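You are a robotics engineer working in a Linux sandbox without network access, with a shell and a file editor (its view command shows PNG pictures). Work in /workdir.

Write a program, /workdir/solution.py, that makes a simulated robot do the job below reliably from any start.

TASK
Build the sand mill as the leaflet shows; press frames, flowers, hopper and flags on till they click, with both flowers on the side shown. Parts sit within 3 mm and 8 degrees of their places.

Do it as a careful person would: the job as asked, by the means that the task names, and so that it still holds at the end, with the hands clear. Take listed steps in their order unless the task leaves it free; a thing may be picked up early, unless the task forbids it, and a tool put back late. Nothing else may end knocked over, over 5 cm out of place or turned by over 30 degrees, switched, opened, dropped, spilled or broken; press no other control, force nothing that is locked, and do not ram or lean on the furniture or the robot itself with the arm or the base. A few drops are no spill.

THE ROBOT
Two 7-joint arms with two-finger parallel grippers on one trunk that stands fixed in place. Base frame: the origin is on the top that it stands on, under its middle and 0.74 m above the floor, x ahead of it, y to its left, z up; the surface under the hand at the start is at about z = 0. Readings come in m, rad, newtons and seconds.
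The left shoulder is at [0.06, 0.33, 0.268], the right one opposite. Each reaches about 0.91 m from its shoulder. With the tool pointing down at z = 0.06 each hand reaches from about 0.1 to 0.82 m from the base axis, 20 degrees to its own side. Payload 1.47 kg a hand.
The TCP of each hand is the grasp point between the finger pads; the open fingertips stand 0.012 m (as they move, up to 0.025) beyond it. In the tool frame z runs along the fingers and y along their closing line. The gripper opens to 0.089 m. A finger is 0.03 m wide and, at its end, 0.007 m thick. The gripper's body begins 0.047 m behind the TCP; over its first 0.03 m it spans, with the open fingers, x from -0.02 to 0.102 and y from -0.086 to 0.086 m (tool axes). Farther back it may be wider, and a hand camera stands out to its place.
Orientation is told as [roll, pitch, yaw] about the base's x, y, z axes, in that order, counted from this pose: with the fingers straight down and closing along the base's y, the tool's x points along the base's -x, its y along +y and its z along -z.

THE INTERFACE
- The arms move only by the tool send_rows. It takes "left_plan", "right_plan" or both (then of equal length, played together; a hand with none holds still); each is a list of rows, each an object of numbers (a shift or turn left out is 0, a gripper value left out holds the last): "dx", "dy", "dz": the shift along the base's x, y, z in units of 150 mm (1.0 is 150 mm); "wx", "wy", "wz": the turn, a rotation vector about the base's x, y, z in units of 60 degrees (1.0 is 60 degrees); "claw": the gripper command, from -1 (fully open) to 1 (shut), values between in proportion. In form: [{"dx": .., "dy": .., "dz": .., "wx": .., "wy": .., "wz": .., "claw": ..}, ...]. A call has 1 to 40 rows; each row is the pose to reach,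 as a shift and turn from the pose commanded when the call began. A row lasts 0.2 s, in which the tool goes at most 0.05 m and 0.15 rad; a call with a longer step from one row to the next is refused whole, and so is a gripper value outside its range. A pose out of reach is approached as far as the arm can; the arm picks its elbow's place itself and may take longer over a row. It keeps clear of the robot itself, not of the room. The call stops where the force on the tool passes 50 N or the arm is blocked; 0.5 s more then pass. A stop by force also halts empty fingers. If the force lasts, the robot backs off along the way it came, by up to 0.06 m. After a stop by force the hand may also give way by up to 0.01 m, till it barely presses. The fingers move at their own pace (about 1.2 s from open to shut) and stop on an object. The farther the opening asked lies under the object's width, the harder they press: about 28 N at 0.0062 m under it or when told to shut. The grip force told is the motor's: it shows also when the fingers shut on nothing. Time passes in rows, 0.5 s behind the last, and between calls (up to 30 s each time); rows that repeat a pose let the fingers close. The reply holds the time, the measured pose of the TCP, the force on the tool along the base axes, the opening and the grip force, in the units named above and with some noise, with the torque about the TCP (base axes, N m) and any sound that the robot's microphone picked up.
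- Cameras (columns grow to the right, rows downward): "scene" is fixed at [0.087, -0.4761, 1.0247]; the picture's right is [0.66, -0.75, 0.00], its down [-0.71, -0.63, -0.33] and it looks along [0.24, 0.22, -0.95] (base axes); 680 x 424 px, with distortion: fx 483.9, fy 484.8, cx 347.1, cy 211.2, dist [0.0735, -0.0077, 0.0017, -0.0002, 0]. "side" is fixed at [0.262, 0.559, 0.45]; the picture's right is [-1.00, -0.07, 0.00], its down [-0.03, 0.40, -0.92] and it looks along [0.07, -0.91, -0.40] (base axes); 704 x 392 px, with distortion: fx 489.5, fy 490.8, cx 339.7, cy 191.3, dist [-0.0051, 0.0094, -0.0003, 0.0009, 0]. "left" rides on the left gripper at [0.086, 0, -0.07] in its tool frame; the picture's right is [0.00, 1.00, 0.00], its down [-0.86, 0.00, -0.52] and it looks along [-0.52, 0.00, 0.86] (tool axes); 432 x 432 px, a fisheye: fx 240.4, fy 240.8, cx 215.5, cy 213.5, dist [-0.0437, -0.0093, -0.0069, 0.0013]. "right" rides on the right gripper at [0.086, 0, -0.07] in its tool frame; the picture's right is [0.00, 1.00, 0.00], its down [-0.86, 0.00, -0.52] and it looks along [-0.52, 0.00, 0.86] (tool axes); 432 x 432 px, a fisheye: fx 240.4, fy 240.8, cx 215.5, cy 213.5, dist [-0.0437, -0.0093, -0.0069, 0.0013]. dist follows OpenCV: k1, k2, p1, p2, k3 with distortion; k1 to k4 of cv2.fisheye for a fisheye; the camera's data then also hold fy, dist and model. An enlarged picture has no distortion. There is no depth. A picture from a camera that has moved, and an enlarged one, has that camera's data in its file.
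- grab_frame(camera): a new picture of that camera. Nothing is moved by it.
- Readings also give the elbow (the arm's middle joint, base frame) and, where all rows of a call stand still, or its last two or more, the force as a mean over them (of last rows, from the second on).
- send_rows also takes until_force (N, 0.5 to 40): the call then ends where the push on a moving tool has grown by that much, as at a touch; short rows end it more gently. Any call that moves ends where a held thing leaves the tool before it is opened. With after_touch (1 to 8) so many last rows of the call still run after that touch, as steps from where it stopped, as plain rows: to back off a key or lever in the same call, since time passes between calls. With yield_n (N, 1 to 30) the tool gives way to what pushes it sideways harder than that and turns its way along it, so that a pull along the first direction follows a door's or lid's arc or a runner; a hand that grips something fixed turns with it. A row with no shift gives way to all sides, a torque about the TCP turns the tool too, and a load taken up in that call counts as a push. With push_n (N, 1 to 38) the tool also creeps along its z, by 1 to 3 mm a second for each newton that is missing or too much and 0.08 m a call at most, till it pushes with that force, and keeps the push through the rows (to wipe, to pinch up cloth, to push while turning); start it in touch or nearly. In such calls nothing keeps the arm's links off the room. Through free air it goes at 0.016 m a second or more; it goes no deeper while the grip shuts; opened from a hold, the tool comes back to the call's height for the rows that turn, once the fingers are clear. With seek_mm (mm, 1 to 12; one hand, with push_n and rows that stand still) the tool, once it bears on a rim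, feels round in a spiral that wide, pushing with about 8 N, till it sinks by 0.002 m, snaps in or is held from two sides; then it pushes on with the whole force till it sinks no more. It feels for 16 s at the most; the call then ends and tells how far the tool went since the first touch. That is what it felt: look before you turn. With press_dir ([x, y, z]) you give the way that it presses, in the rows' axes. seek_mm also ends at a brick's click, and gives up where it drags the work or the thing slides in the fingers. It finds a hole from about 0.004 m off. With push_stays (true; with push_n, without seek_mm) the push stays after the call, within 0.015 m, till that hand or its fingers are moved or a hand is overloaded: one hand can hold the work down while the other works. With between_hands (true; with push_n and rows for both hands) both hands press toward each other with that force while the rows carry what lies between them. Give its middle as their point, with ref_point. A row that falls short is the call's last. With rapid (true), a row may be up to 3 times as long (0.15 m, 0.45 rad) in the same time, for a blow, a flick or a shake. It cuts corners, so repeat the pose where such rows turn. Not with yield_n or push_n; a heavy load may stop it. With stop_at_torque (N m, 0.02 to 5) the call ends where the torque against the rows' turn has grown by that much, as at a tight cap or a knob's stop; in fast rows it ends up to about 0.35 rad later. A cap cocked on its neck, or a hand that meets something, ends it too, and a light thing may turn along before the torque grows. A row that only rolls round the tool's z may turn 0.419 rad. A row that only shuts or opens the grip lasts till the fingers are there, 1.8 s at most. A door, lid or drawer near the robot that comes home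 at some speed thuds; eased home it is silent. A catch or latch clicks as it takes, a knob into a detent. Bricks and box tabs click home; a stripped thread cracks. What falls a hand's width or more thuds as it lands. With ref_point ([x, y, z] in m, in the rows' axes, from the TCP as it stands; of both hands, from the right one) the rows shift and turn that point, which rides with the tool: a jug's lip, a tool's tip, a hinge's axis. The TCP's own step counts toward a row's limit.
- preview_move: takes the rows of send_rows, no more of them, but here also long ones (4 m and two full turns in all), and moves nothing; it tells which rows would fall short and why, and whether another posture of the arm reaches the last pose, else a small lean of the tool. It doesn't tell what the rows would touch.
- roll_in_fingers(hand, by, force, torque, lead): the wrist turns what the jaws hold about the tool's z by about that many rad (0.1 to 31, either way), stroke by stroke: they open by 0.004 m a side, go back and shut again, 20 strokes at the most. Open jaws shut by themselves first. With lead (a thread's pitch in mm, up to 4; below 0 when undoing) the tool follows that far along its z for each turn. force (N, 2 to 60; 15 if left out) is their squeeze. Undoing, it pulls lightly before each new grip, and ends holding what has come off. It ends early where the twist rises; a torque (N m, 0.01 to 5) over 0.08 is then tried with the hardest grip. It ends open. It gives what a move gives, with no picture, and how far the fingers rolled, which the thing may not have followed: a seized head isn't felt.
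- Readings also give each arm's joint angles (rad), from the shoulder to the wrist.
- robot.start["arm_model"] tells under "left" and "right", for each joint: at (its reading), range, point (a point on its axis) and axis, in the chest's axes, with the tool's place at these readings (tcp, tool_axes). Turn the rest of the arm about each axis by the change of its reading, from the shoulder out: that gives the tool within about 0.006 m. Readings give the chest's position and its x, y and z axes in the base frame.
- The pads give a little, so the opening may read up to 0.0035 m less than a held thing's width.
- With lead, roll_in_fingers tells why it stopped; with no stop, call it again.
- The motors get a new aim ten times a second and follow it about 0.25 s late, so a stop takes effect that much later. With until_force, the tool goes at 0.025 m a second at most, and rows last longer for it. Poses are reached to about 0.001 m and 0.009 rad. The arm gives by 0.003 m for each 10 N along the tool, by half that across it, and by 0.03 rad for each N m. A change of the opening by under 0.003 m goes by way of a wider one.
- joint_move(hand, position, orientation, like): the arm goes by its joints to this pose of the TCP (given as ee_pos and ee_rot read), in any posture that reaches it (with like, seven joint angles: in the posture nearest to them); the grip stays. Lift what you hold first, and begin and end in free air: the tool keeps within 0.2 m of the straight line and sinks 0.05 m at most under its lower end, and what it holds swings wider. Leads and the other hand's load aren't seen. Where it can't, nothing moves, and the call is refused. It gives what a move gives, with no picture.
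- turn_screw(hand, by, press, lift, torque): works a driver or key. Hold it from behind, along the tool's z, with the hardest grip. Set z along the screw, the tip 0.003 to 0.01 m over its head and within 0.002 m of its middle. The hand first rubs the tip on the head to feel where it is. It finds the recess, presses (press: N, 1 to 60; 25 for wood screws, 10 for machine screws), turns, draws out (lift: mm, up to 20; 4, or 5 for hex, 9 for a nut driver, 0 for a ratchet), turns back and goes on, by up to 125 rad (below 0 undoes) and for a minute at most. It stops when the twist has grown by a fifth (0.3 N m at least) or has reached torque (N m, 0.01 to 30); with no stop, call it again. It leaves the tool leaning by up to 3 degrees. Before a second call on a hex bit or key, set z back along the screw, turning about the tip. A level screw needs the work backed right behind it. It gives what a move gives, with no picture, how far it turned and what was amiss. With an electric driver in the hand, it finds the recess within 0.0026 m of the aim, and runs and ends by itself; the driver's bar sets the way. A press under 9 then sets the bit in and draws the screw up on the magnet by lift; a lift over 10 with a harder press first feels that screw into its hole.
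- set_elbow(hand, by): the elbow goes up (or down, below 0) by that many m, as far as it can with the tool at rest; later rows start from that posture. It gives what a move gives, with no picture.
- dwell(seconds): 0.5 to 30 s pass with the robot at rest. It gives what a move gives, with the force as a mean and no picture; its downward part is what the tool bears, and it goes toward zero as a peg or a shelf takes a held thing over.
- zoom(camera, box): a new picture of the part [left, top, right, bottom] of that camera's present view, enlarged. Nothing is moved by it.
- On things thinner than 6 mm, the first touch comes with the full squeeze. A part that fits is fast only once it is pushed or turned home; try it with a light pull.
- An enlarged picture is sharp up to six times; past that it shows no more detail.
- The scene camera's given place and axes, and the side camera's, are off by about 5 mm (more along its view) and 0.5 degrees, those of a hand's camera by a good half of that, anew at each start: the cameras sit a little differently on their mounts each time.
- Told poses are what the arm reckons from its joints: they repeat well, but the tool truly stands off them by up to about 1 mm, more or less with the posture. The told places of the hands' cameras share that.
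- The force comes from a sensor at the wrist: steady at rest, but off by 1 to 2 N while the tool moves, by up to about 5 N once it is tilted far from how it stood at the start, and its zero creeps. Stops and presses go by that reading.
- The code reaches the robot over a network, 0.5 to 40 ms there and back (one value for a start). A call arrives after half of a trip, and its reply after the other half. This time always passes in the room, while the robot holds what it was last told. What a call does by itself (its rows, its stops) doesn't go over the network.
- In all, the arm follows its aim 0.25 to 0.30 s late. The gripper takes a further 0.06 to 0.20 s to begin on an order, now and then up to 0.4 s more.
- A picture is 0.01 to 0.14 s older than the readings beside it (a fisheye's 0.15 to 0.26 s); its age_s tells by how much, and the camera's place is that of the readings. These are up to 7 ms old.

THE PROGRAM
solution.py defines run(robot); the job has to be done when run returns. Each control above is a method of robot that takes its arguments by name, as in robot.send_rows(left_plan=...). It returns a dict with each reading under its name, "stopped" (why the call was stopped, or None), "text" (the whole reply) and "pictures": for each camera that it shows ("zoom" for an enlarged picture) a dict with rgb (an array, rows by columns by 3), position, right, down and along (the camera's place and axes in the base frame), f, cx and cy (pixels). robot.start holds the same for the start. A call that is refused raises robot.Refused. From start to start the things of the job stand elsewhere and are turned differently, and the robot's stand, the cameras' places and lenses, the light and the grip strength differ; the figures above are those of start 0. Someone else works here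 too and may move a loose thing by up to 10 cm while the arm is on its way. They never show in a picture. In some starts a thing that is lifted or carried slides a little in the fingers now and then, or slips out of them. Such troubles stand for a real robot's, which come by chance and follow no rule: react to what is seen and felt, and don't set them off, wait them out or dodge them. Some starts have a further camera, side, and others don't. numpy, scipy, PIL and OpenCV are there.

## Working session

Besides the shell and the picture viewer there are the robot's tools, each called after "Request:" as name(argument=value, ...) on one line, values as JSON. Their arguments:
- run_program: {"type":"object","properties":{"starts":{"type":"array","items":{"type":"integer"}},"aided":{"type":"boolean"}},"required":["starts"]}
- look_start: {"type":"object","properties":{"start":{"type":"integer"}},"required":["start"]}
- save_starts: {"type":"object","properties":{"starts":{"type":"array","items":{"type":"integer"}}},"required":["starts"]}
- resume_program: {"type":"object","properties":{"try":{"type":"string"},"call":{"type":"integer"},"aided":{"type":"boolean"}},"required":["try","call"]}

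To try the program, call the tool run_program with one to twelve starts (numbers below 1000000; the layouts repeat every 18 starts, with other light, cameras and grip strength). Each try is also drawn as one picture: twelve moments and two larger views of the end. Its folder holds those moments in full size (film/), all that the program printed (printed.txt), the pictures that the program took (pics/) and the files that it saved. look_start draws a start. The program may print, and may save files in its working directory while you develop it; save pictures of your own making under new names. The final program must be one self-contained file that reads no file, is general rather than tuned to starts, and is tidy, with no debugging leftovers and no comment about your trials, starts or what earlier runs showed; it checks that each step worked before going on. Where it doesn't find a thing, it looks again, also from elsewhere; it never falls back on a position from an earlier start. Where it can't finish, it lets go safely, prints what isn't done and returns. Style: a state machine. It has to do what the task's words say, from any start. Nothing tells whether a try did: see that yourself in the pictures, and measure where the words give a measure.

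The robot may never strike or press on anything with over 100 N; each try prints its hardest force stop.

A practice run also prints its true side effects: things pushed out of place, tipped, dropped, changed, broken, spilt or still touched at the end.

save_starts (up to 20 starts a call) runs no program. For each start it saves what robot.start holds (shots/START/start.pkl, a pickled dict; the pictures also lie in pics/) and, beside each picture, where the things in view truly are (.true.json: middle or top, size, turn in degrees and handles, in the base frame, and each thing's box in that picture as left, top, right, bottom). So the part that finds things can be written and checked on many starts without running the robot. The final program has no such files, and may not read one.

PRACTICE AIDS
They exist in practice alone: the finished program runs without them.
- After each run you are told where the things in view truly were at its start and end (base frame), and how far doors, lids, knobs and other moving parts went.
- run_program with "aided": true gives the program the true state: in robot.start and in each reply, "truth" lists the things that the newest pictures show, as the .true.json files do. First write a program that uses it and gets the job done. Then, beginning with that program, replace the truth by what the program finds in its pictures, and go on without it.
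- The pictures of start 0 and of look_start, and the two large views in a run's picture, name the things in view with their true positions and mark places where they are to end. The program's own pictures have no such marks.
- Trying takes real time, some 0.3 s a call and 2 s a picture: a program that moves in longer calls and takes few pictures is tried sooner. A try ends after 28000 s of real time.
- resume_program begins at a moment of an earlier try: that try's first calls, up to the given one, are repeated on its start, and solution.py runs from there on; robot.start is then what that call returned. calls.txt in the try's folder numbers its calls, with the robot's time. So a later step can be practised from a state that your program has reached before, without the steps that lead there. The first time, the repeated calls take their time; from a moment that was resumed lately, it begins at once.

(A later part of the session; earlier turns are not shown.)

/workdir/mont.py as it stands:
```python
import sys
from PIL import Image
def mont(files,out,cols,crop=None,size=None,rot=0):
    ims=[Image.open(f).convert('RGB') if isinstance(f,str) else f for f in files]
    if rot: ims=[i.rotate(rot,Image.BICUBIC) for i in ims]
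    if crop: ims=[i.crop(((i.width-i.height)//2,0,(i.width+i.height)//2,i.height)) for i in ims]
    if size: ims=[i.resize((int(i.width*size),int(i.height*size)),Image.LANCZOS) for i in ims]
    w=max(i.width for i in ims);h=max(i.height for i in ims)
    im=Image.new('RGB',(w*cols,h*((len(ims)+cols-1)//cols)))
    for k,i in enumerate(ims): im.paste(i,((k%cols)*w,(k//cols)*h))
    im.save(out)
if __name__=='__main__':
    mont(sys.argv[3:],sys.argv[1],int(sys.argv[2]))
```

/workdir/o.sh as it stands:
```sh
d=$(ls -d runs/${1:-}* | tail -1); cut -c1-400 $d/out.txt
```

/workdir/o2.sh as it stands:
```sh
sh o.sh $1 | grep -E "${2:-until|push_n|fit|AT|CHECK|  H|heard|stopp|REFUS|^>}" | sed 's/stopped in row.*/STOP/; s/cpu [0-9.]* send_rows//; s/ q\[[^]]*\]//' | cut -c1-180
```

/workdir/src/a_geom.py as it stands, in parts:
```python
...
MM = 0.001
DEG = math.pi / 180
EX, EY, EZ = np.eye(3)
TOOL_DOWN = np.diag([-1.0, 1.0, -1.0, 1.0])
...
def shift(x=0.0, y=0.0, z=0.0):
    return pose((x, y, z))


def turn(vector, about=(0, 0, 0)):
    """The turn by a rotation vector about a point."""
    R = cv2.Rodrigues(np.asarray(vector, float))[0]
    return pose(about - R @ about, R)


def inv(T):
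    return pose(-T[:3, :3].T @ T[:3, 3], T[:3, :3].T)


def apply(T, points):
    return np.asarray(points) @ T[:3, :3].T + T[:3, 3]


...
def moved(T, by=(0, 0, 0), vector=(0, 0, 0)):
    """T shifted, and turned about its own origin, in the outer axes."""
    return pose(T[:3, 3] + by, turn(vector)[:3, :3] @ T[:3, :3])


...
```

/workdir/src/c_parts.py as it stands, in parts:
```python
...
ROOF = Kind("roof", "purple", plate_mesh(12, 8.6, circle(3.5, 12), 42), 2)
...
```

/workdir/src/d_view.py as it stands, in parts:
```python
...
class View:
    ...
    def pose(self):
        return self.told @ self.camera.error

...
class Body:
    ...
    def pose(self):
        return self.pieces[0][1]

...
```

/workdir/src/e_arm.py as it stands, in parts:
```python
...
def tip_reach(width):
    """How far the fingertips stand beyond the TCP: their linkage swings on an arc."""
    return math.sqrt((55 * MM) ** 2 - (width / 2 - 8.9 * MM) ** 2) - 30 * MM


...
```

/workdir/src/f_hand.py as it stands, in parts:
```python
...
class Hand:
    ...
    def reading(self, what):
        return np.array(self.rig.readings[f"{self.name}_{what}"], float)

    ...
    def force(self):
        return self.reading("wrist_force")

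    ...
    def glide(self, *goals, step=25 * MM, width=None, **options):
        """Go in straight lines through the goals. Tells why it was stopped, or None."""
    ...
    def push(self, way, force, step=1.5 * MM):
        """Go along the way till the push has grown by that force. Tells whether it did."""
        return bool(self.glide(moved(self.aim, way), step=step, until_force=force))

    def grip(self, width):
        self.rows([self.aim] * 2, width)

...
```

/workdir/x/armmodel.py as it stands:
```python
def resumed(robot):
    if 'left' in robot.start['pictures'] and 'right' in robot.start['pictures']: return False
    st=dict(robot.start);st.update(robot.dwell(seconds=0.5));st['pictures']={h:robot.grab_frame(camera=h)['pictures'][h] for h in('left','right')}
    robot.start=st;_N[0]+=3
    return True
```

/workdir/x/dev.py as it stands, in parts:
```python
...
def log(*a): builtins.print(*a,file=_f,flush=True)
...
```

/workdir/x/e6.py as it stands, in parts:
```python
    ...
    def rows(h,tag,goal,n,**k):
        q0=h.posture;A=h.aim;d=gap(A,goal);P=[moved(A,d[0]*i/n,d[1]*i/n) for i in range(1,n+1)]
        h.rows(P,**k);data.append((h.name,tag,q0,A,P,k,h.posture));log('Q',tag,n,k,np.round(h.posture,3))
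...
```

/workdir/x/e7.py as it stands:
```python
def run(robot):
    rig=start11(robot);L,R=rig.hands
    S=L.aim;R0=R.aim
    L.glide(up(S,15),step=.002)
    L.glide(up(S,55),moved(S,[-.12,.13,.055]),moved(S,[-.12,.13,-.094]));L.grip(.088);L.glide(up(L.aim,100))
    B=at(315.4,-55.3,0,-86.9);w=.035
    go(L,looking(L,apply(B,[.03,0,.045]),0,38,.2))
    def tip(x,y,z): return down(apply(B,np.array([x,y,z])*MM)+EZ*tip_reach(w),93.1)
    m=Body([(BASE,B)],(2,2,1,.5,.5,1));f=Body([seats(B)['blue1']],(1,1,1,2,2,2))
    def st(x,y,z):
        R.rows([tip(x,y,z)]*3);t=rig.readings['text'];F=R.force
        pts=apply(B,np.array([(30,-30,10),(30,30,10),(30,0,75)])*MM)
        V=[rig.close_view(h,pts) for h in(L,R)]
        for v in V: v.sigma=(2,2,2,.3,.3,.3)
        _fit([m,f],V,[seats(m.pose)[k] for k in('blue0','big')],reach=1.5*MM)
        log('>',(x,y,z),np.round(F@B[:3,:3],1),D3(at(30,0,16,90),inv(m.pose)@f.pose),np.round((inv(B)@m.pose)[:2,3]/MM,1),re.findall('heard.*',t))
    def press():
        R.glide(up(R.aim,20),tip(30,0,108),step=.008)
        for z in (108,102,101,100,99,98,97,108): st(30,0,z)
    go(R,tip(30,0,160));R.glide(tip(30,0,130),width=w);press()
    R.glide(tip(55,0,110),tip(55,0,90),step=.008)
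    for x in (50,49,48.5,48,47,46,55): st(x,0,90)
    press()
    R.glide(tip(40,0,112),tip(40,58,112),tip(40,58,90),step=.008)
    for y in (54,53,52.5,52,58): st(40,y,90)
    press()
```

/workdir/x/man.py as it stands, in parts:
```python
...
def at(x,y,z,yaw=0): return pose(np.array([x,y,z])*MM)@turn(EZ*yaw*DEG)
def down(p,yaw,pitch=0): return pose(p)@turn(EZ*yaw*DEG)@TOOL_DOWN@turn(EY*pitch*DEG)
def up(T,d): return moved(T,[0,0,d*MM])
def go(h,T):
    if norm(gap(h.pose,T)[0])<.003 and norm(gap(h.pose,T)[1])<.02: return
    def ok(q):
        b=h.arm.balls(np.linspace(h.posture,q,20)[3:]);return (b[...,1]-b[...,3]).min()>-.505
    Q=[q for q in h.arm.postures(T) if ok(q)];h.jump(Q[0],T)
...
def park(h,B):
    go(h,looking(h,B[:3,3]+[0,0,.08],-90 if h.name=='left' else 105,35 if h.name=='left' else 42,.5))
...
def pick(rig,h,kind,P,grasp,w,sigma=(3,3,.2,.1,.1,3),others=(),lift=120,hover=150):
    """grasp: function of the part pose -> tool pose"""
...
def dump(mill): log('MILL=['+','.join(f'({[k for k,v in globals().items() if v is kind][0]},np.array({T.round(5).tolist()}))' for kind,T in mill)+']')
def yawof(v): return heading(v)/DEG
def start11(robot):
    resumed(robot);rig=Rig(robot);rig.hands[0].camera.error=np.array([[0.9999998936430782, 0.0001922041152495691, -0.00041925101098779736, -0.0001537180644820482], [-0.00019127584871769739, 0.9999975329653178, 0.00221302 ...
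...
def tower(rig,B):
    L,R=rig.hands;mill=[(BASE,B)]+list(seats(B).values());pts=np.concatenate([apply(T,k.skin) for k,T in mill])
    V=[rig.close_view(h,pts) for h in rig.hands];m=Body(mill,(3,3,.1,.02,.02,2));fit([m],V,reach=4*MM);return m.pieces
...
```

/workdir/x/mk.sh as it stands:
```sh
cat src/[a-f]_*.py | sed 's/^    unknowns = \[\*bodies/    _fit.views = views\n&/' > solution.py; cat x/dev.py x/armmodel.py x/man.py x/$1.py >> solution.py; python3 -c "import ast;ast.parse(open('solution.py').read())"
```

Request:
resume_program(try="011_start11", call=157)

```text
start 11: the program crashed; ended at 199 s after 9 calls; force stops 0; side effects: none; picture: runs/019_start11/film.png
truly, at the start (base frame, m): green mill base middle [0.315, -0.055, 0.014], turned -87.0 degrees; white mill floor middle [0.184, -0.161, 0.008], turned -100.0 degrees; purple mill roof middle [0.357, -0.218, 0.008], turned -6.0 degrees; yellow mill wheel middle [0.291, 0.095, 0.031], turned -175.0 degrees; orange mill wheel middle [0.215, 0.213, 0.023], turned -160.0 degrees; red toy spade middle [0.39, -0.362, 0.053], turned -90.0 degrees; blue toy rake middle [0.39, -0.428, 0.048], turned -90.0 degrees; white sieve middle [0.436, -0.135, 0.014], turned -66.0 degrees; tall blue frame middle [0.395, 0.24, 0.055], turned -90.0 degrees; short teal frame middle [0.395, 0.19, 0.046], turned -90.0 degrees; tall blue frame middle [0.395, 0.14, 0.055], turned -90.0 degrees; short teal frame middle [0.395, 0.09, 0.046], turned -90.0 degrees; pink flower middle [0.31, -0.366, 0.03], turned -105.0 degrees; yellow flag middle [0.488, -0.081, 0.004], turned -30.0 degrees; pink flower middle [0.27, -0.428, 0.03], turned -90.0 degrees; yellow flag middle [0.3, -0.254, 0.004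], turned 38.0 degrees
truly, at the end (base frame, m): green mill base middle [0.315, -0.055, 0.014], turned -87.0 degrees; white mill floor middle [0.195, 0.076, 0.008], turned -87.0 degrees; purple mill roof middle [0.357, -0.218, 0.008], turned -6.0 degrees; yellow mill wheel middle [0.315, -0.061, 0.056], turned -177.0 degrees; orange mill wheel middle [0.215, 0.213, 0.023], turned -160.0 degrees; red toy spade middle [0.39, -0.362, 0.053], turned -90.0 degrees; blue toy rake middle [0.39, -0.428, 0.048], turned -90.0 degrees; white sieve middle [0.436, -0.135, 0.014], turned -66.0 degrees; tall blue frame middle [0.314, -0.025, 0.055], turned -87.0 degrees; short teal frame middle [0.395, 0.19, 0.046], turned -90.0 degrees; tall blue frame middle [0.317, -0.085, 0.055], turned -86.0 degrees; short teal frame middle [0.395, 0.09, 0.046], turned -90.0 degrees; pink flower middle [0.31, -0.366, 0.03], turned -105.0 degrees; yellow flag middle [0.488, -0.081, 0.004], turned -30.0 degrees; pink flower middle [0.27, -0.428, 0.03], turned -90.0 degrees; yellow flag middle [0.3, -0.254, 0.004], turned 38.0 degrees
Traceback (most recent call last):
  File "solution.py", line 972, in run
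    go(R,tip(30,0,160));R.glide(tip(30,0,130),width=w);press()
    ~~^^^^^^^^^^^^^^^^^
  File "solution.py", line 892, in go
    Q=[q for q in h.arm.postures(T) if ok(q)];h.jump(Q[0],T)
                                              ~~~~~~^^^^^^^^
  File "solution.py", line 782, in jump
    reply = self.rig.call("joint_move", hand=self.name, position=goal[:3, 3].tolist(),
  File "solution.py", line 852, in _logged
    try: r=_call(self,control,**k)
           ~~~~~^^^^^^^^^^^^^^^^^^
  File "solution.py", line 806, in call
    raise Trouble(f"{control} was refused: {refusal}") from None
<run_path>.Trouble: joint_move was refused: it found no way there; nothing moved
```

```bash
cd /workdir && sh o2.sh "" "^>|stopp"
```

```text
(no output)
```

```bash
cd /workdir && sed -i 's/0,38,.2))/-12,30,.25))/' x/e7.py && sh x/mk.sh e7
```

```text
(no output)
```

Request:
resume_program(try="011_start11", call=157)

```text
start 11: the program ran to its end; ended at 300 s after 159 calls; force stops 0; side effects: none; picture: runs/020_start11/film.png
truly, at the start (base frame, m): green mill base middle [0.315, -0.055, 0.014], turned -87.0 degrees; white mill floor middle [0.184, -0.161, 0.008], turned -100.0 degrees; purple mill roof middle [0.357, -0.218, 0.008], turned -6.0 degrees; yellow mill wheel middle [0.291, 0.095, 0.031], turned -175.0 degrees; orange mill wheel middle [0.215, 0.213, 0.023], turned -160.0 degrees; red toy spade middle [0.39, -0.362, 0.053], turned -90.0 degrees; blue toy rake middle [0.39, -0.428, 0.048], turned -90.0 degrees; white sieve middle [0.436, -0.135, 0.014], turned -66.0 degrees; tall blue frame middle [0.395, 0.24, 0.055], turned -90.0 degrees; short teal frame middle [0.395, 0.19, 0.046], turned -90.0 degrees; tall blue frame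 middle [0.395, 0.14, 0.055], turned -90.0 degrees; short teal frame middle [0.395, 0.09, 0.046], turned -90.0 degrees; pink flower middle [0.31, -0.366, 0.03], turned -105.0 degrees; yellow flag middle [0.488, -0.081, 0.004], turned -30.0 degrees; pink flower middle [0.27, -0.428, 0.03], turned -90.0 degrees; yellow flag middle [0.3, -0.254, 0.004], turned 38.0 degrees
truly, at the end (base frame, m): green mill base middle [0.316, -0.053, 0.014], turned -87.0 degrees; white mill floor middle [0.195, 0.076, 0.008], turned -87.0 degrees; purple mill roof middle [0.357, -0.218, 0.008], turned -6.0 degrees; yellow mill wheel middle [0.315, -0.06, 0.056], turned -177.0 degrees; orange mill wheel middle [0.215, 0.213, 0.023], turned -160.0 degrees; red toy spade middle [0.39, -0.362, 0.053], turned -90.0 degrees; blue toy rake middle [0.39, -0.428, 0.048], turned -90.0 degrees; white sieve middle [0.436, -0.135, 0.014], turned -66.0 degrees; tall blue frame middle [0.314, -0.023, 0.055], turned -87.0 degrees; short teal frame middle [0.395, 0.19, 0.046], turned -90.0 degrees; tall blue frame middle [0.317, -0.083, 0.055], turned -87.0 degrees; short teal frame middle [0.395, 0.09, 0.046], turned -90.0 degrees; pink flower middle [0.31, -0.366, 0.03], turned -105.0 degrees; yellow flag middle [0.488, -0.081, 0.004], turned -30.0 degrees; pink flower middle [0.27, -0.428, 0.03], turned -90.0 degrees; yellow flag middle [0.3, -0.254, 0.004], turned 38.0 degrees
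```

```bash
cd /workdir && sh o2.sh "" "^>|stopp"
```

```text
> (30, 0, 108) [-0.  -0.2 -0.2] [0.11 0.01 0.79 | 0.56 1.09 0.28] [-0.1 -0. ] []
> (30, 0, 102) [-0.1 -1.   2.9] [0.15 0.16 0.94 | 0.59 1.15 0.16] [ 0.  -0.4] []
> (30, 0, 101) [ 0.2 -0.8  4.1] [0.11 0.35 1.03 | 0.75 1.19 -0.06] [ 0.  -0.6] []
> (30, 0, 100) [ 0.  -1.1  5.8] [0.07 0.40 1.06 | 0.72 1.19 -0.12] [-0.  -0.6] []
> (30, 0, 99) [ 0.7 -2.   8.4] [0.10 0.21 1.13 | 0.67 1.09 -0.24] [-0.1 -0.6] ['heard: snap']
> (30, 0, 98) [ 1.8 -2.8 10.6] [0.15 0.21 1.16 | 0.71 1.13 -0.11] [-0.2 -0.5] []
> (30, 0, 97) [ 2.4 -3.3 12.9] [0.07 0.19 1.14 | 0.71 1.14 -0.06] [-0.3 -0.4] []
> (30, 0, 108) [-0.2 -0.1  0.1] [0.24 -0.29 1.03 | 0.85 1.93 0.16] [-0.8  0.1] ['heard: pop']
> (50, 0, 90) [-0.1 -0.3  0. ] [0.16 -0.30 0.97 | 0.83 1.93 0.29] [-0.8  0.1] []
> (49, 0, 90) [-0.3 -0.3 -0.1] [0.14 -0.27 0.93 | 0.83 1.89 0.38] [-0.9  0.1] []
> (48.5, 0, 90) [-0.3 -0.3  0. ] [0.13 -0.32 0.99 | 0.74 1.92 0.27] [-1.   0.1] []
> (48, 0, 90) [-0.4 -0.3 -0.2] [0.14 -0.32 0.98 | 0.72 1.90 0.28] [-1.1  0.1] []
> (47, 0, 90) [ 0.1 -0.2  0.1] [0.20 -0.33 1.05 | 0.70 1.30 0.07] [-0.9  0.1] []
> (46, 0, 90) [ 0.1 -0.2 -0.1] [0.26 -0.36 1.09 | 0.81 0.72 -0.06] [-0.7  0.2] []
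> (55, 0, 90) [-0.3 -0.3  0.1] [0.19 -0.25 0.94 | 0.77 1.78 0.11] [-1.2  0.1] []
> (30, 0, 108) [-0.5 -0.1 -0.1] [0.23 -0.29 1.07 | 0.83 1.86 -0.08] [-1.3  0.1] []
> (30, 0, 102) [ 0.3 -0.4  3.5] [0.17 -0.10 1.17 | 0.80 1.76 -0.10] [-1.2 -0. ] ['heard: snap']
> (30, 0, 101) [-0.3 -0.7  4.4] [0.16 -0.05 1.18 | 0.83 1.83 -0.10] [-1.2 -0. ] []
> (30, 0, 100) [-0.1 -1.1  6.5] [0.15 -0.06 1.20 | 0.85 1.77 -0.15] [-1.2  0. ] []
> (30, 0, 99) [ 1.9 -0.5  8.5] [0.16 -0.13 1.16 | 0.83 1.75 0.04] [-1.2  0.2] []
> (30, 0, 98) [ 1.6 -2.7 10.7] [0.17 -0.07 1.19 | 0.81 1.80 0.02] [-1.3  0.2] []
> (30, 0, 97) [ 3.6 -2.2 12.9] [0.15 -0.14 1.16 | 0.78 1.76 -0.03] [-1.4  0.3] []
> (30, 0, 108) [-0.3 -0.2 -0.1] [0.14 -0.12 1.16 | 0.80 1.86 0.07] [-1.5  0.4] []
> (40, 54, 90) [-0.4 -0.2 -0.1] [0.05 0.12 0.91 | 0.94 1.53 0.41] [-1.5  0.3] []
> (40, 53, 90) [-0.6  0.2  0. ] [0.06 0.13 0.80 | 0.77 1.47 0.42] [-1.6  0.2] []
> (40, 52.5, 90) [-0.3  0.   0. ] [0.02 0.09 0.79 | 0.76 1.34 0.45] [-1.6  0.1] []
> (40, 52, 90) [-0.1  0.3  0.1] [0.01 0.09 0.83 | 0.79 1.31 0.46] [-1.7 -0.1] []
> (40, 58, 90) [-0.  -0.7  0.1] [-0.00 0.17 0.76 | 0.65 1.25 0.50] [-1.7 -0.3] []
> (30, 0, 108) [-0.2 -0.3  0.1] [0.11 -0.08 1.06 | 0.68 1.57 0.13] [-1.7 -0.4] []
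> (30, 0, 102) [-0.4 -0.4  2.6] [0.12 -0.01 1.03 | 0.80 1.72 -0.08] [-1.7 -0.5] ['heard: pop']
> (30, 0, 101) [-0.1 -1.1  4.7] [0.15 0.08 1.07 | 0.81 1.43 -0.22] [-1.6 -0.7] []
> (30, 0, 100) [-0.1 -0.9  6.3] [0.08 0.20 1.02 | 0.79 1.43 -0.17] [-1.5 -0.7] []
> (30, 0, 99) [ 0.5 -1.8  8.7] [0.16 0.16 1.10 | 0.81 1.36 -0.23] [-1.6 -0.7] ['heard: snap']
> (30, 0, 98) [ 1.5 -2.6 10.9] [0.15 0.14 1.12 | 0.77 1.35 -0.20] [-1.6 -0.6] []
> (30, 0, 97) [ 1.8 -0.9 12.1] [0.11 0.14 1.08 | 0.81 1.34 -0.12] [-1.7 -0.4] []
> (30, 0, 108) [-0.6 -0.2  0. ] [0.15 -0.11 1.17 | 0.81 1.79 0.06] [-1.9 -0.3] []
```

```bash
cd /workdir && cat > x/e9.py <<'EOF'
def run(robot):
    rig=start11(robot);L,R=rig.hands
    B=at(317.3,-58.3,0,-87)
    def tip(x,y,z,pitch=0): return down(apply(B,np.array([x,y,z])*MM),93,pitch)@shift(z=-tip_reach(0))
    def roof(x):
        R.glide(tip(x,0,200),tip(x,0,184),step=.01)
        for z in (181,177,172,167,175,180,190): st(R,tip(x,0,z),B,f'roof {x} {z}')
    go(R,tip(30,0,230));R.grip(0.0)
    def floor(z0=108):
        R.glide(tip(80,0,220,-35),tip(70,0,125,-35),tip(55,0,122,-35),step=.015)
        for z in (118,116,114,112,110,108,106,112,116,122): st(R,tip(55,0,z,-35),B,f'floor {z}')
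        R.glide(tip(70,0,125,-35),tip(80,0,220,-35),tip(30,0,220),step=.015)
    log(tip(55,0,122,-35)[:3,:3].T@B[:3,:3])
    roof(30)
    def tipc(x,y,z): return tip(x,y,z,-35)@shift(x=-.015)
    def floor():
        R.glide(tipc(90,0,220),tipc(70,0,125),tipc(48,0,112),step=.015)
        for z in (108,106,104,102,100,98,104,108,112): st(R,tipc(48,0,z),B,f'floor {z}')
        R.glide(tipc(70,0,125),tipc(90,0,220),tip(30,0,220),step=.015)
    def tipc(x,y,z): return tip(x,y,z,-68)@shift(x=-.015)
    floor()
    roof(30)
EOF
sh x/mk.sh e9
```

```text
(no output)
```

```bash
cd /workdir && cat > x/e9.py <<'EOF'
def run(robot):
    rig=start11(robot);L,R=rig.hands
    B=at(317.3,-58.3,0,-87)
    def tip(x,y,z,t=0): return B@shift(x*MM,y*MM,z*MM)@turn(EY*t*DEG)@turn(EZ*90*DEG)@turn(EZ*math.pi)@TOOL_DOWN@shift(z=-tip_reach(0))
    def roof(x):
        R.glide(tip(x,0,200),tip(x,0,184),step=.01)
        for z in (181,177,172,167,175,180,190): st(R,tip(x,0,z),B,f'roof {x} {z}')
    go(R,tip(30,0,230));R.grip(0.0)
    roof(30)
    R.glide(tip(90,0,220,50),tip(70,0,135,50),tip(41,0,118,50),step=.015)
    for z in (114,112,110,108,106,104,102,108,112,118): st(R,tip(41,0,z,50),B,f'floor {z}')
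    R.glide(tip(70,0,135,50),tip(90,0,220,50),tip(30,0,220),step=.015)
    roof(-30)
EOF
sh x/mk.sh e9
```

```text
(no output)
```

Request:
resume_program(try="011_start11", call=256)

```text
start 11: the program crashed; ended at 337 s after 15 calls; force stops 0; side effects: none; picture: runs/021_start11/film.png
truly, at the start (base frame, m): green mill base middle [0.315, -0.055, 0.014], turned -87.0 degrees; white mill floor middle [0.184, -0.161, 0.008], turned -100.0 degrees; purple mill roof middle [0.357, -0.218, 0.008], turned -6.0 degrees; yellow mill wheel middle [0.291, 0.095, 0.031], turned -175.0 degrees; orange mill wheel middle [0.215, 0.213, 0.023], turned -160.0 degrees; red toy spade middle [0.39, -0.362, 0.053], turned -90.0 degrees; blue toy rake middle [0.39, -0.428, 0.048], turned -90.0 degrees; white sieve middle [0.436, -0.135, 0.014], turned -66.0 degrees; tall blue frame middle [0.395, 0.24, 0.055], turned -90.0 degrees; short teal frame middle [0.395, 0.19, 0.046], turned -90.0 degrees; tall blue frame middle [0.395, 0.14, 0.055], turned -90.0 degrees; short teal frame middle [0.395, 0.09, 0.046], turned -90.0 degrees; pink flower middle [0.31, -0.366, 0.03], turned -105.0 degrees; yellow flag middle [0.488, -0.081, 0.004], turned -30.0 degrees; pink flower middle [0.27, -0.428, 0.03], turned -90.0 degrees; yellow flag middle [0.3, -0.254, 0.004], turned 38.0 degrees
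truly, at the end (base frame, m): green mill base middle [0.318, -0.057, 0.014], turned -87.0 degrees; white mill floor middle [0.318, -0.057, 0.104], turned -87.0 degrees; purple mill roof middle [0.318, -0.056, 0.178], turned -88.0 degrees; yellow mill wheel middle [0.318, -0.063, 0.056], turned -177.0 degrees; orange mill wheel middle [0.318, -0.062, 0.139], turned -176.0 degrees; red toy spade middle [0.39, -0.362, 0.053], turned -90.0 degrees; white sieve middle [0.436, -0.135, 0.014], turned -66.0 degrees; tall blue frame middle [0.317, -0.026, 0.055], turned -87.0 degrees; short teal frame middle [0.316, -0.027, 0.137], turned -87.0 degrees; tall blue frame middle [0.32, -0.087, 0.055], turned -87.0 degrees; short teal frame middle [0.319, -0.087, 0.138], turned -88.0 degrees; pink flower middle [0.31, -0.366, 0.03], turned -105.0 degrees; yellow flag middle [0.488, -0.081, 0.004], turned -30.0 degrees; pink flower middle [0.27, -0.428, 0.03], turned -90.0 degrees; yellow flag middle [0.3, -0.254, 0.004], turned 38.0 degrees; red hopper middle [0.466, -0.321, 0.024], turned 69.0 degrees
Traceback (most recent call last):
  File "solution.py", line 963, in run
    for z in (114,112,110,108,106,104,102,108,112,118): st(R,tip(41,0,z,50),B,f'floor {z}')
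                                                        ~~^^^^^^^^^^^^^^^^^^^^^^^^^^^^^^^^^
  File "solution.py", line 950, in st
    h.rows([T]*3);t=h.rig.readings['text']
    ~~~~~~^^^^^^^
  File "solution.py", line 754, in rows
    stopped = self.rig.call("send_rows", **{f"{self.name}_plan": plan}, **options)["stopped"]
              ~~~~~~~~~~~~~^^^^^^^^^^^^^^^^^^^^^^^^^^^^^^^^^^^^^^^^^^^^^^^^^^^^^^^
  File "solution.py", line 852, in _logged
    try: r=_call(self,control,**k)
           ~~~~~^^^^^^^^^^^^^^^^^^
  File "solution.py", line 806, in call
    raise Trouble(f"{control} was refused: {refusal}") from None
<run_path>.Trouble: send_rows was refused: row 1 steps farther than a row can; nothing moved
```

```bash
cd /workdir && sh o2.sh "" "^>|stopp|heard|leant"
```

```text
> roof 30 181 (30.0 0.1 206.2 | -179.8 0.0 90.1) [ 0.1 -0.6  2.6] [ 0.5 -0.   0.4] []
   #8 t=328.9  right  (320.0 -87.4 206.4 | -0.4 0.1 -176.9) F[-1.7, 0.0, 10.3] M[-0.05, 0.13, 0.0] w0.0/22 heard: pop, snap
> roof 30 177 (29.2 1.2 206.4 | -179.6 -0.1 90.1) [-0.1 -1.7 10.3] [ 0.6 -0.2  0.5] ['heard: pop, snap']
   #9 t=330.0  right  (320.6 -86.5 206.2 | -0.6 0.1 -176.9) F[-2.6, -0.5, 17.2] M[-0.13, 0.27, 0.03] w0.0/22 heard: pop
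> roof 30 172 (28.3 1.8 206.2 | -179.4 -0.1 90.1) [ 0.4 -2.6 17.2] [ 0.3 -0.2  0.5] ['heard: pop']
   #10 t=331.2  right  (321.6 -85.7 206.0 | -0.8 0.2 -176.8) F[-3.3, -1.9, 27.2] M[-0.05, 0.44, 0.05] w0.0/22 heard: snap
> roof 30 167 (27.6 2.9 206.0 | -179.2 -0.2 90.2) [ 1.7 -3.4 27.2] [ 0.4 -0.1  0.5] ['heard: snap']
   #11 t=332.3  right  (320.7 -86.5 206.0 | -0.6 0.3 -177.0) F[0.2, 0.7, 11.6] M[-0.1, 0.07, -0.01] w0.0/22 heard: pop
> roof 30 175 (28.3 1.9 206.0 | -179.4 -0.3 90.0) [-0.7  0.2 11.6] [ 0.4 -0.2  0.4] ['heard: pop']
> roof 30 180 (29.4 0.8 206.4 | -179.8 -0.3 90.0) [-1.   1.3  3.2] [ 0.4 -0.2  0.4] []
> roof 30 190 (30.3 -0.1 213.8 | 180.0 0.0 90.0) [-0.6  0.  -0.1] [ 0.2 -0.2  0.5] []
   #14 t=336.8  right  (321.3 -126.8 223.1 | -24.2 0.0 -176.8) F[-1.0, 0.6, 0.4] M[-0.07, -0.12, -0.08] w0.0/23 the right forearm leant on something, up to 77 N hardest press of ba
```

```bash
cd /workdir && cat > x/e9.py <<'EOF'
def run(robot):
    rig=start11(robot);R,L=rig.hands
    B=at(317.3,-58.3,0,93)
    def tip(x,y,z,t=0): return B@shift(x*MM,y*MM,z*MM)@turn(EY*t*DEG)@turn(EZ*90*DEG)@TOOL_DOWN@shift(z=-tip_reach(0))
    def roof(x):
        R.glide(tip(x,0,200),tip(x,0,184),step=.01)
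        for z in (181,177,172,167,175,180,190): st(R,tip(x,0,z),B,f'roof {x} {z}')
    go(R,tip(30,0,230));R.grip(0.0)
    roof(30);R.glide(tip(60,0,240))
    go(R,tip(110,0,220,50));go(R,tip(70,0,135,50));R.glide(tip(41,0,118,50),step=.015)
    for z in (114,112,110,108,106,104,102,108,112,118): st(R,tip(41,0,z,50),B,f'floor {z}')
    R.glide(tip(70,0,135,50),step=.015)
EOF
sh x/mk.sh e9
```

```text
(no output)
```

Request:
resume_program(try="011_start11", call=256)

```text
start 11: the program ran to its end; ended at 354 s after 28 calls; force stops 0; side effects: none; picture: runs/022_start11/film.png
truly, at the start (base frame, m): green mill base middle [0.315, -0.055, 0.014], turned -87.0 degrees; white mill floor middle [0.184, -0.161, 0.008], turned -100.0 degrees; purple mill roof middle [0.357, -0.218, 0.008], turned -6.0 degrees; yellow mill wheel middle [0.291, 0.095, 0.031], turned -175.0 degrees; orange mill wheel middle [0.215, 0.213, 0.023], turned -160.0 degrees; red toy spade middle [0.39, -0.362, 0.053], turned -90.0 degrees; blue toy rake middle [0.39, -0.428, 0.048], turned -90.0 degrees; white sieve middle [0.436, -0.135, 0.014], turned -66.0 degrees; tall blue frame middle [0.395, 0.24, 0.055], turned -90.0 degrees; short teal frame middle [0.395, 0.19, 0.046], turned -90.0 degrees; tall blue frame middle [0.395, 0.14, 0.055], turned -90.0 degrees; short teal frame middle [0.395, 0.09, 0.046], turned -90.0 degrees; pink flower middle [0.31, -0.366, 0.03], turned -105.0 degrees; yellow flag middle [0.488, -0.081, 0.004], turned -30.0 degrees; pink flower middle [0.27, -0.428, 0.03], turned -90.0 degrees; yellow flag middle [0.3, -0.254, 0.004], turned 38.0 degrees
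truly, at the end (base frame, m): green mill base middle [0.32, -0.066, 0.014], turned -87.0 degrees; white mill floor middle [0.319, -0.056, 0.107], turned -87.0 degrees; purple mill roof middle [0.318, -0.043, 0.182], turned -87.0 degrees; yellow mill wheel middle [0.32, -0.071, 0.056], turned -179.0 degrees; orange mill wheel middle [0.319, -0.055, 0.144], turned -151.0 degrees; red toy spade middle [0.39, -0.362, 0.053], turned -90.0 degrees; blue toy rake middle [0.39, -0.428, 0.048], turned -90.0 degrees; white sieve middle [0.436, -0.135, 0.014], turned -66.0 degrees; tall blue frame middle [0.318, -0.031, 0.055], turned -87.0 degrees; short teal frame middle [0.318, -0.021, 0.138], turned -87.0 degrees; tall blue frame middle [0.321, -0.094, 0.055], turned -87.0 degrees; short teal frame middle [0.321, -0.08, 0.145], turned -87.0 degrees; pink flower middle [0.31, -0.366, 0.03], turned -105.0 degrees; yellow flag middle [0.488, -0.081, 0.004], turned -30.0 degrees; pink flower middle [0.27, -0.428, 0.03], turned -90.0 degrees; yellow flag middle [0.3, -0.254, 0.004], turned 38.0 degrees
```

```bash
cd /workdir && sh o2.sh "" "^>|stopp|leant"
```

```text
> roof 30 181 (30.2 -0.2 206.3 | 180.0 -0.1 -90.0) [-0.4  0.5  2.8] [0.2 0.7 0.4] []
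> roof 30 177 (29.0 -0.6 206.4 | 179.8 -0.1 -90.0) [0.4 1.2 9. ] [0.3 0.6 0.5] ['heard: pop']
> roof 30 172 (27.6 -1.2 206.0 | 179.5 -0.2 -90.0) [ 0.5  1.7 15.9] [0.3 0.6 0.5] []
> roof 30 167 (26.4 -1.7 206.1 | 179.1 -0.3 -90.0) [ 0.8  2.1 23.6] [0.4 0.6 0.4] []
> roof 30 175 (28.0 -1.7 206.8 | 179.5 -0.3 -90.0) [-1.6  0.4 10.6] [0.5 0.5 0.3] []
> roof 30 180 (29.6 -0.9 206.5 | 179.9 -0.3 -89.9) [-1.  -0.7  4.1] [0.5 0.4 0.4] []
> roof 30 190 (30.1 0.2 214.7 | 180.0 -0.1 -90.0) [-0.3  0.   0.3] [0.5 0.5 0.4] []
> floor 114 (59.4 0.7 129.9 | 130.1 0.1 -90.1) [-0.3  0.3  0.4] [0.6 0.7 0.5] []
> floor 112 (59.2 0.5 127.9 | 130.1 0.1 -90.1) [-0.1  0.1  0.4] [0.6 0.8 0.4] []
> floor 110 (58.9 0.1 127.4 | 129.9 0.0 -90.2) [0.1 1.3 4.7] [0.4 0.6 0.5] []
> floor 108 (59.5 -0.6 125.3 | 129.8 0.1 -90.2) [0.4 1.6 4.7] [0.7 0.7 0.6] []
> floor 106 (59.7 -0.8 123.1 | 129.9 0.0 -90.1) [ 1.3 -0.1  4.8] [0.7 0.5 0.5] ['heard: pop, snap']
> floor 104 (59.4 -0.7 122.7 | 129.8 0.0 -90.1) [2.6 1.1 6.4] [0.7 0.5 0.6] []
> floor 102 (59.7 -1.2 121.7 | 129.5 0.0 -90.1) [1.6 1.5 8.6] [0.7 0.6 0.5] []
> floor 108 (59.6 0.1 123.4 | 130.1 0.1 -90.1) [-0.1  0.4  0.3] [0.7 0.6 0.6] ['heard: pop']
> floor 112 (59.8 -0.0 127.6 | 130.1 0.1 -90.1) [-0.1  0.2  0.5] [0.6 0.5 0.7] []
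> floor 118 (59.8 0.2 133.2 | 130.1 0.1 -90.1) [0.  0.4 0.2] [0.6 0.6 0.7] []
```

```bash
cd /workdir
cat >> x/man.py <<'EOF'
def straight(h,G,B,zs,D=[]):
    off=np.zeros(3)
    for z in zs:
        T=moved(up(G,z),off);h.rows([T]*3);D.append((h.name,h.posture,T,h.pose,h.force,h.reading('moment')))
        log('>',z,np.round((h.pose[:3,3]-G[:3,3])@B[:3,:3]/MM,1),np.round(h.force@B[:3,:3],1),re.findall('heard.*',h.rig.readings['text']))
        off[:2]+=0.8*(G[:2,3]-h.pose[:2,3])
    pickle.dump(D,open('D.pkl','wb'))
EOF
cat > x/e7.py <<'EOF'
def run(robot):
    rig=start11(robot);L,R=rig.hands
    B=at(315.4,-55.3,0,-86.9);L.grip(.076);L.glide(up(L.aim,60));park(L,B)
    H=pick(rig,R,ROOF,at(357,-218,0,-6),lambda P:down(P[:3,3]+[0,0,tip_reach(.058)+.002],yawof(P[:3,0])+180),.076,lift=180)
    G=B@at(0,0,112.5)@inv(H);go(R,up(G,50));R.glide(up(G,8));R.push(-EZ*.012,2);R.grip(.076);R.glide(up(G,40));R.grip(0)
    G=down(apply(B,[0,0,.128+tip_reach(0)]),93.1);R.glide(up(G,3),step=.008)
    straight(R,G,B,(0,-2,-4,-6,-8,-10,-12,-14,-16,-18,-20,-22,-18,-14,-10,-6,-3,-1,2))
EOF
sh x/mk.sh e7
```

```text
(no output)
```

Request:
resume_program(try="011_start11", call=157)

```text
start 11: the program ran to its end; ended at 238 s after 40 calls; force stops 0; side effects: none; picture: runs/023_start11/film.png
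truly, at the start (base frame, m): green mill base middle [0.315, -0.055, 0.014], turned -87.0 degrees; white mill floor middle [0.184, -0.161, 0.008], turned -100.0 degrees; purple mill roof middle [0.357, -0.218, 0.008], turned -6.0 degrees; yellow mill wheel middle [0.291, 0.095, 0.031], turned -175.0 degrees; orange mill wheel middle [0.215, 0.213, 0.023], turned -160.0 degrees; red toy spade middle [0.39, -0.362, 0.053], turned -90.0 degrees; blue toy rake middle [0.39, -0.428, 0.048], turned -90.0 degrees; white sieve middle [0.436, -0.135, 0.014], turned -66.0 degrees; tall blue frame middle [0.395, 0.24, 0.055], turned -90.0 degrees; short teal frame middle [0.395, 0.19, 0.046], turned -90.0 degrees; tall blue frame middle [0.395, 0.14, 0.055], turned -90.0 degrees; short teal frame middle [0.395, 0.09, 0.046], turned -90.0 degrees; pink flower middle [0.31, -0.366, 0.03], turned -105.0 degrees; yellow flag middle [0.488, -0.081, 0.004], turned -30.0 degrees; pink flower middle [0.27, -0.428, 0.03], turned -90.0 degrees; yellow flag middle [0.3, -0.254, 0.004], turned 38.0 degrees
truly, at the end (base frame, m): green mill base middle [0.315, -0.054, 0.014], turned -87.0 degrees; white mill floor middle [0.314, -0.055, 0.104], turned -87.0 degrees; purple mill roof middle [0.314, -0.056, 0.12], turned -87.0 degrees; yellow mill wheel middle [0.315, -0.061, 0.056], turned -177.0 degrees; orange mill wheel middle [0.215, 0.213, 0.023], turned -160.0 degrees; red toy spade middle [0.39, -0.362, 0.053], turned -90.0 degrees; blue toy rake middle [0.39, -0.428, 0.048], turned -90.0 degrees; white sieve middle [0.436, -0.135, 0.014], turned -66.0 degrees; tall blue frame middle [0.313, -0.024, 0.055], turned -87.0 degrees; short teal frame middle [0.395, 0.19, 0.046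], turned -90.0 degrees; tall blue frame middle [0.316, -0.084, 0.055], turned -87.0 degrees; short teal frame middle [0.395, 0.09, 0.046], turned -90.0 degrees; pink flower middle [0.31, -0.366, 0.03], turned -105.0 degrees; yellow flag middle [0.488, -0.081, 0.004], turned -30.0 degrees; pink flower middle [0.27, -0.428, 0.03], turned -90.0 degrees; yellow flag middle [0.3, -0.254, 0.004], turned 38.0 degrees
```

```bash
cd /workdir && sh o2.sh "" "^>|stopp|leant"
```

```text
   #17 t=210.5  right until_force=2 (315.4 -54.3 135.3 | 0.1 0.2 93.1) F[-0.5, 0.1, 0.4] M[-0.03, -0.03, 0.0] w58.0/27 STOP
> 0 [ 0.4 -0.   0.2] [ 0.1 -0.1  0.5] []
> -2 [-0.5  0.3 -0.1] [ 0.3 -1.1  4. ] []
> -4 [-0.8  0.5 -0.2] [ 0.6 -1.4  7.4] []
> -6 [-0.9  0.7 -0.3] [ 0.6 -1.7 10.8] []
> -8 [-0.9  1.1 -0.3] [ 0.4 -1.7 13.8] []
> -10 [-1.2  1.1 -0.3] [ 0.6 -1.  17. ] []
> -12 [-0.9  1.  -0.2] [-0.4 -0.6 19.8] ['heard: snap']
> -14 [-0.4  1.  -0.3] [-0.1 -0.3 22.8] ['heard: pop']
> -16 [-0.9  1.  -0.4] [ 0.3 -0.1 26.1] []
> -18 [-1.1  0.9 -0.4] [ 0.5 -0.4 29.5] []
> -20 [-0.9  0.8 -0.4] [ 0.3 -0.3 32.2] []
> -22 [-0.8  0.8 -0.4] [ 0.9 -0.3 35.1] []
> -18 [ 1.2 -0.3 -0.5] [-1.   2.4 28. ] []
> -14 [ 1.3 -1.1 -0.3] [-0.5  3.5 21.1] []
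> -10 [ 1.5 -1.5 -0.4] [-0.3  2.  15.4] []
> -6 [ 1.2 -1.7 -0.3] [0.  1.9 8.6] []
> -3 [ 1.3 -2.2  0.2] [0.1 1.3 4.9] []
> -1 [ 1.2 -2.   0.2] [ 0.4 -0.6  2.8] []
> 2 [ 1.3 -0.6  2. ] [-0.2 -0.3 -0.1] []
```

```bash
cd /workdir && ls runs/004*/pics | grep png | tr '\n' ' '; ls runs/010*/pics | grep png | tr '\n' ' '; python3 mont.py a.png 4 $(ls runs/004*/pics/*zoom.png | head -4) $(ls runs/010*/pics/*zoom.png | head -4)
```

```text
000_left.png 000_right.png 000_scene.png 000_side.png 004_left.png 005_right.png 006_scene.png 008_zoom.png 009_right.png 011_zoom.png 012_right.png 015_zoom.png 016_right.png 018_zoom.png 019_right.png 021_zoom.png 022_right.png 025_zoom.png 026_right.png 028_zoom.png 029_right.png 031_zoom.png 032_right.png 000_left.png 000_right.png 000_scene.png 000_side.png ls: cannot access 'runs/010*/pics/*zoom.png': No such file or directory
```

View /workdir/a.png

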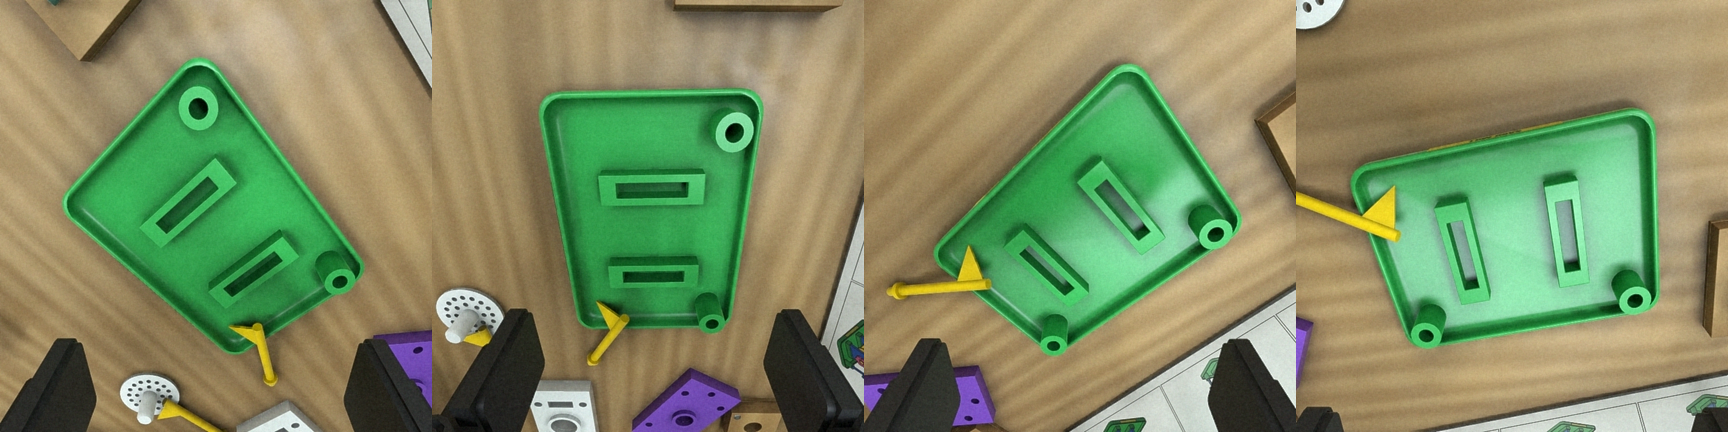

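```bash
cd /workdir && f=$(ls runs/013*/pics/*true.json 2>/dev/null | tail -1); echo $f; head -c 1200 ${f:-shots/11/pics/000_scene.true.json}; echo; cat runs/020*/printed.txt | head; ls runs/020*/pics | sed -n '1,30p' | tr '\n' ' '
```

```text
{"time_s": 0.0, "things": [{"name": "green mill base", "centre": [0.315, -0.055, 0.014], "size": [0.16, 0.115, 0.028], "yaw": -87.0, "tilt": 0, "foot_top_z": [0.0, 0.028], "box": [296, 168, 381, 247]}, {"name": "white mill floor", "centre": [0.184, -0.161, 0.008], "size": [0.1, 0.058, 0.016], "yaw": -100.0, "tilt": 0, "foot_top_z": [0.0, 0.016], "box": [385, 211, 438, 253]}, {"name": "purple mill roof", "centre": [0.357, -0.218, 0.008], "size": [0.1, 0.058, 0.016], "yaw": -6.0, "tilt": 0, "foot_top_z": [0.0, 0.016], "box": [369, 130, 413, 180]}, {"name": "yellow mill wheel", "centre": [0.291, 0.095, 0.031], "size": [0.064, 0.062, 0.083], "yaw": -175.0, "tilt": 90, "foot_top_z": [-0.007, 0.069], "box": [266, 234, 301, 270]}, {"name": "orange mill wheel", "centre": [0.215, 0.213, 0.023], "size": [0.048, 0.047, 0.083], "yaw": -160.0, "tilt": 90, "foot_top_z": [-0.005, 0.052], "box": [236, 295, 267, 330]}, {"name": "red toy spade", "centre": [0.39, -0.362, 0.053], "size": [0.03, 0.008, 0.098], "yaw": -90.0, "tilt": 0, "foot_top_z": [0.004, 0.102], "box": [435, 91, 449, 111]}, {"name": "blue toy rake", "centre": [0.39, -0.428, 0.048], "size": [0.032, 0.008, 0.088], "yaw": -90.0, "tilt":
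189_left.json 189_left.png 190_right.json 190_right.png 202_zoom.json 202_zoom.png 203_zoom.json 203_zoom.png 207_zoom.json 207_zoom.png 208_zoom.json 208_zoom.png 211_zoom.json 211_zoom.png 212_zoom.json 212_zoom.png 215_zoom.json 215_zoom.png 216_zoom.json 216_zoom.png 219_zoom.json 219_zoom.png 220_zoom.json 220_zoom.png 223_zoom.json 223_zoom.png 224_zoom.json 224_zoom.png 228_zoom.json 228_zoom.png 
```

```bash
cd /workdir && cat > x/e7.py <<'EOF'
def run(robot):
    rig=start11(robot);L,R=rig.hands
    S=L.aim
    L.glide(up(S,15),step=.002)
    L.glide(up(S,55),moved(S,[-.12,.13,.055]),moved(S,[-.12,.13,-.094]));L.grip(.088);L.glide(up(L.aim,120),width=0)
    B=at(315.4,-55.3,0,-86.9)
    def tip(x,y,z,t=0): return B@turn(EZ*math.pi)@shift(x*MM,y*MM,z*MM)@turn(EY*t*DEG)@turn(EZ*90*DEG)@TOOL_DOWN@shift(z=-tip_reach(0))
    G=down(apply(B,[.04,0,.100]),93.1)
    go(R,up(G,70));R.glide(up(G,50),width=.075);R.glide(G,step=.008)
    go(L,tip(110,0,90,40));L.glide(tip(56,0,25,40),step=.015);L.glide(tip(56,0,12,40),step=.005);L.glide(tip(56,0,0,40),step=.002);log('>',L.force)
    R.grip(0)
    def do(tag,T):
        s=R.rows([T]*3);log('>',tag,np.round((R.pose[:3,3]-G[:3,3])@B[:3,:3]/MM,1),np.round(R.force@B[:3,:3],1),np.round(R.reading('moment')@B[:3,:3],2),re.findall('heard.*',rig.readings['text']),s or '')
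    for z in (0,.5,1,1.5,2,3,4,5,6,7,8,6,3,2,1,0,-1,-2,-3,-4,-2,0,1,2,3,0): do(f'z{z}',up(G,z))
    for x in (1,2,3,4,0,-2,-4,0): do(f'x{x}',moved(G,B[:3,0]*x*MM))
    for z in (-1,-2,-3,-4,-6,-8,-11,-14,-8,-3,0,1,2,0): do(f'z{z}',up(G,z))
    for x in (1,2,0,-1,-2,0): do(f'y{x}',moved(G,B[:3,1]*x*MM))
EOF
sh x/mk.sh e7
```

```text
(no output)
```

Request:
resume_program(try="011_start11", call=157)

```text
start 11: the program ran to its end; ended at 274 s after 69 calls; force stops 0; side effects: mill base is still touched; mill lower is still touched; picture: runs/024_start11/film.png
truly, at the start (base frame, m): green mill base middle [0.315, -0.055, 0.014], turned -87.0 degrees; white mill floor middle [0.184, -0.161, 0.008], turned -100.0 degrees; purple mill roof middle [0.357, -0.218, 0.008], turned -6.0 degrees; yellow mill wheel middle [0.291, 0.095, 0.031], turned -175.0 degrees; orange mill wheel middle [0.215, 0.213, 0.023], turned -160.0 degrees; red toy spade middle [0.39, -0.362, 0.053], turned -90.0 degrees; blue toy rake middle [0.39, -0.428, 0.048], turned -90.0 degrees; white sieve middle [0.436, -0.135, 0.014], turned -66.0 degrees; tall blue frame middle [0.395, 0.24, 0.055], turned -90.0 degrees; short teal frame middle [0.395, 0.19, 0.046], turned -90.0 degrees; tall blue frame middle [0.395, 0.14, 0.055], turned -90.0 degrees; short teal frame middle [0.395, 0.09, 0.046], turned -90.0 degrees; pink flower middle [0.31, -0.366, 0.03], turned -105.0 degrees; yellow flag middle [0.488, -0.081, 0.004], turned -30.0 degrees; pink flower middle [0.27, -0.428, 0.03], turned -90.0 degrees; yellow flag middle [0.3, -0.254, 0.004], turned 38.0 degrees
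truly, at the end (base frame, m): green mill base middle [0.316, -0.056, 0.014], turned -87.0 degrees; white mill floor middle [0.195, 0.076, 0.008], turned -87.0 degrees; purple mill roof middle [0.357, -0.218, 0.008], turned -6.0 degrees; yellow mill wheel middle [0.316, -0.061, 0.059], turned -156.0 degrees; orange mill wheel middle [0.215, 0.213, 0.023], turned -160.0 degrees; red toy spade middle [0.39, -0.362, 0.053], turned -90.0 degrees; blue toy rake middle [0.39, -0.428, 0.048], turned -90.0 degrees; white sieve middle [0.436, -0.135, 0.014], turned -66.0 degrees; tall blue frame middle [0.315, -0.026, 0.054], turned -87.0 degrees; short teal frame middle [0.395, 0.19, 0.046], turned -90.0 degrees; tall blue frame middle [0.317, -0.086, 0.06], turned -87.0 degrees; short teal frame middle [0.395, 0.09, 0.046], turned -90.0 degrees; pink flower middle [0.31, -0.366, 0.03], turned -105.0 degrees; yellow flag middle [0.488, -0.081, 0.004], turned -30.0 degrees; pink flower middle [0.27, -0.428, 0.03], turned -90.0 degrees; yellow flag middle [0.3, -0.254, 0.004], turned 38.0 degrees
```

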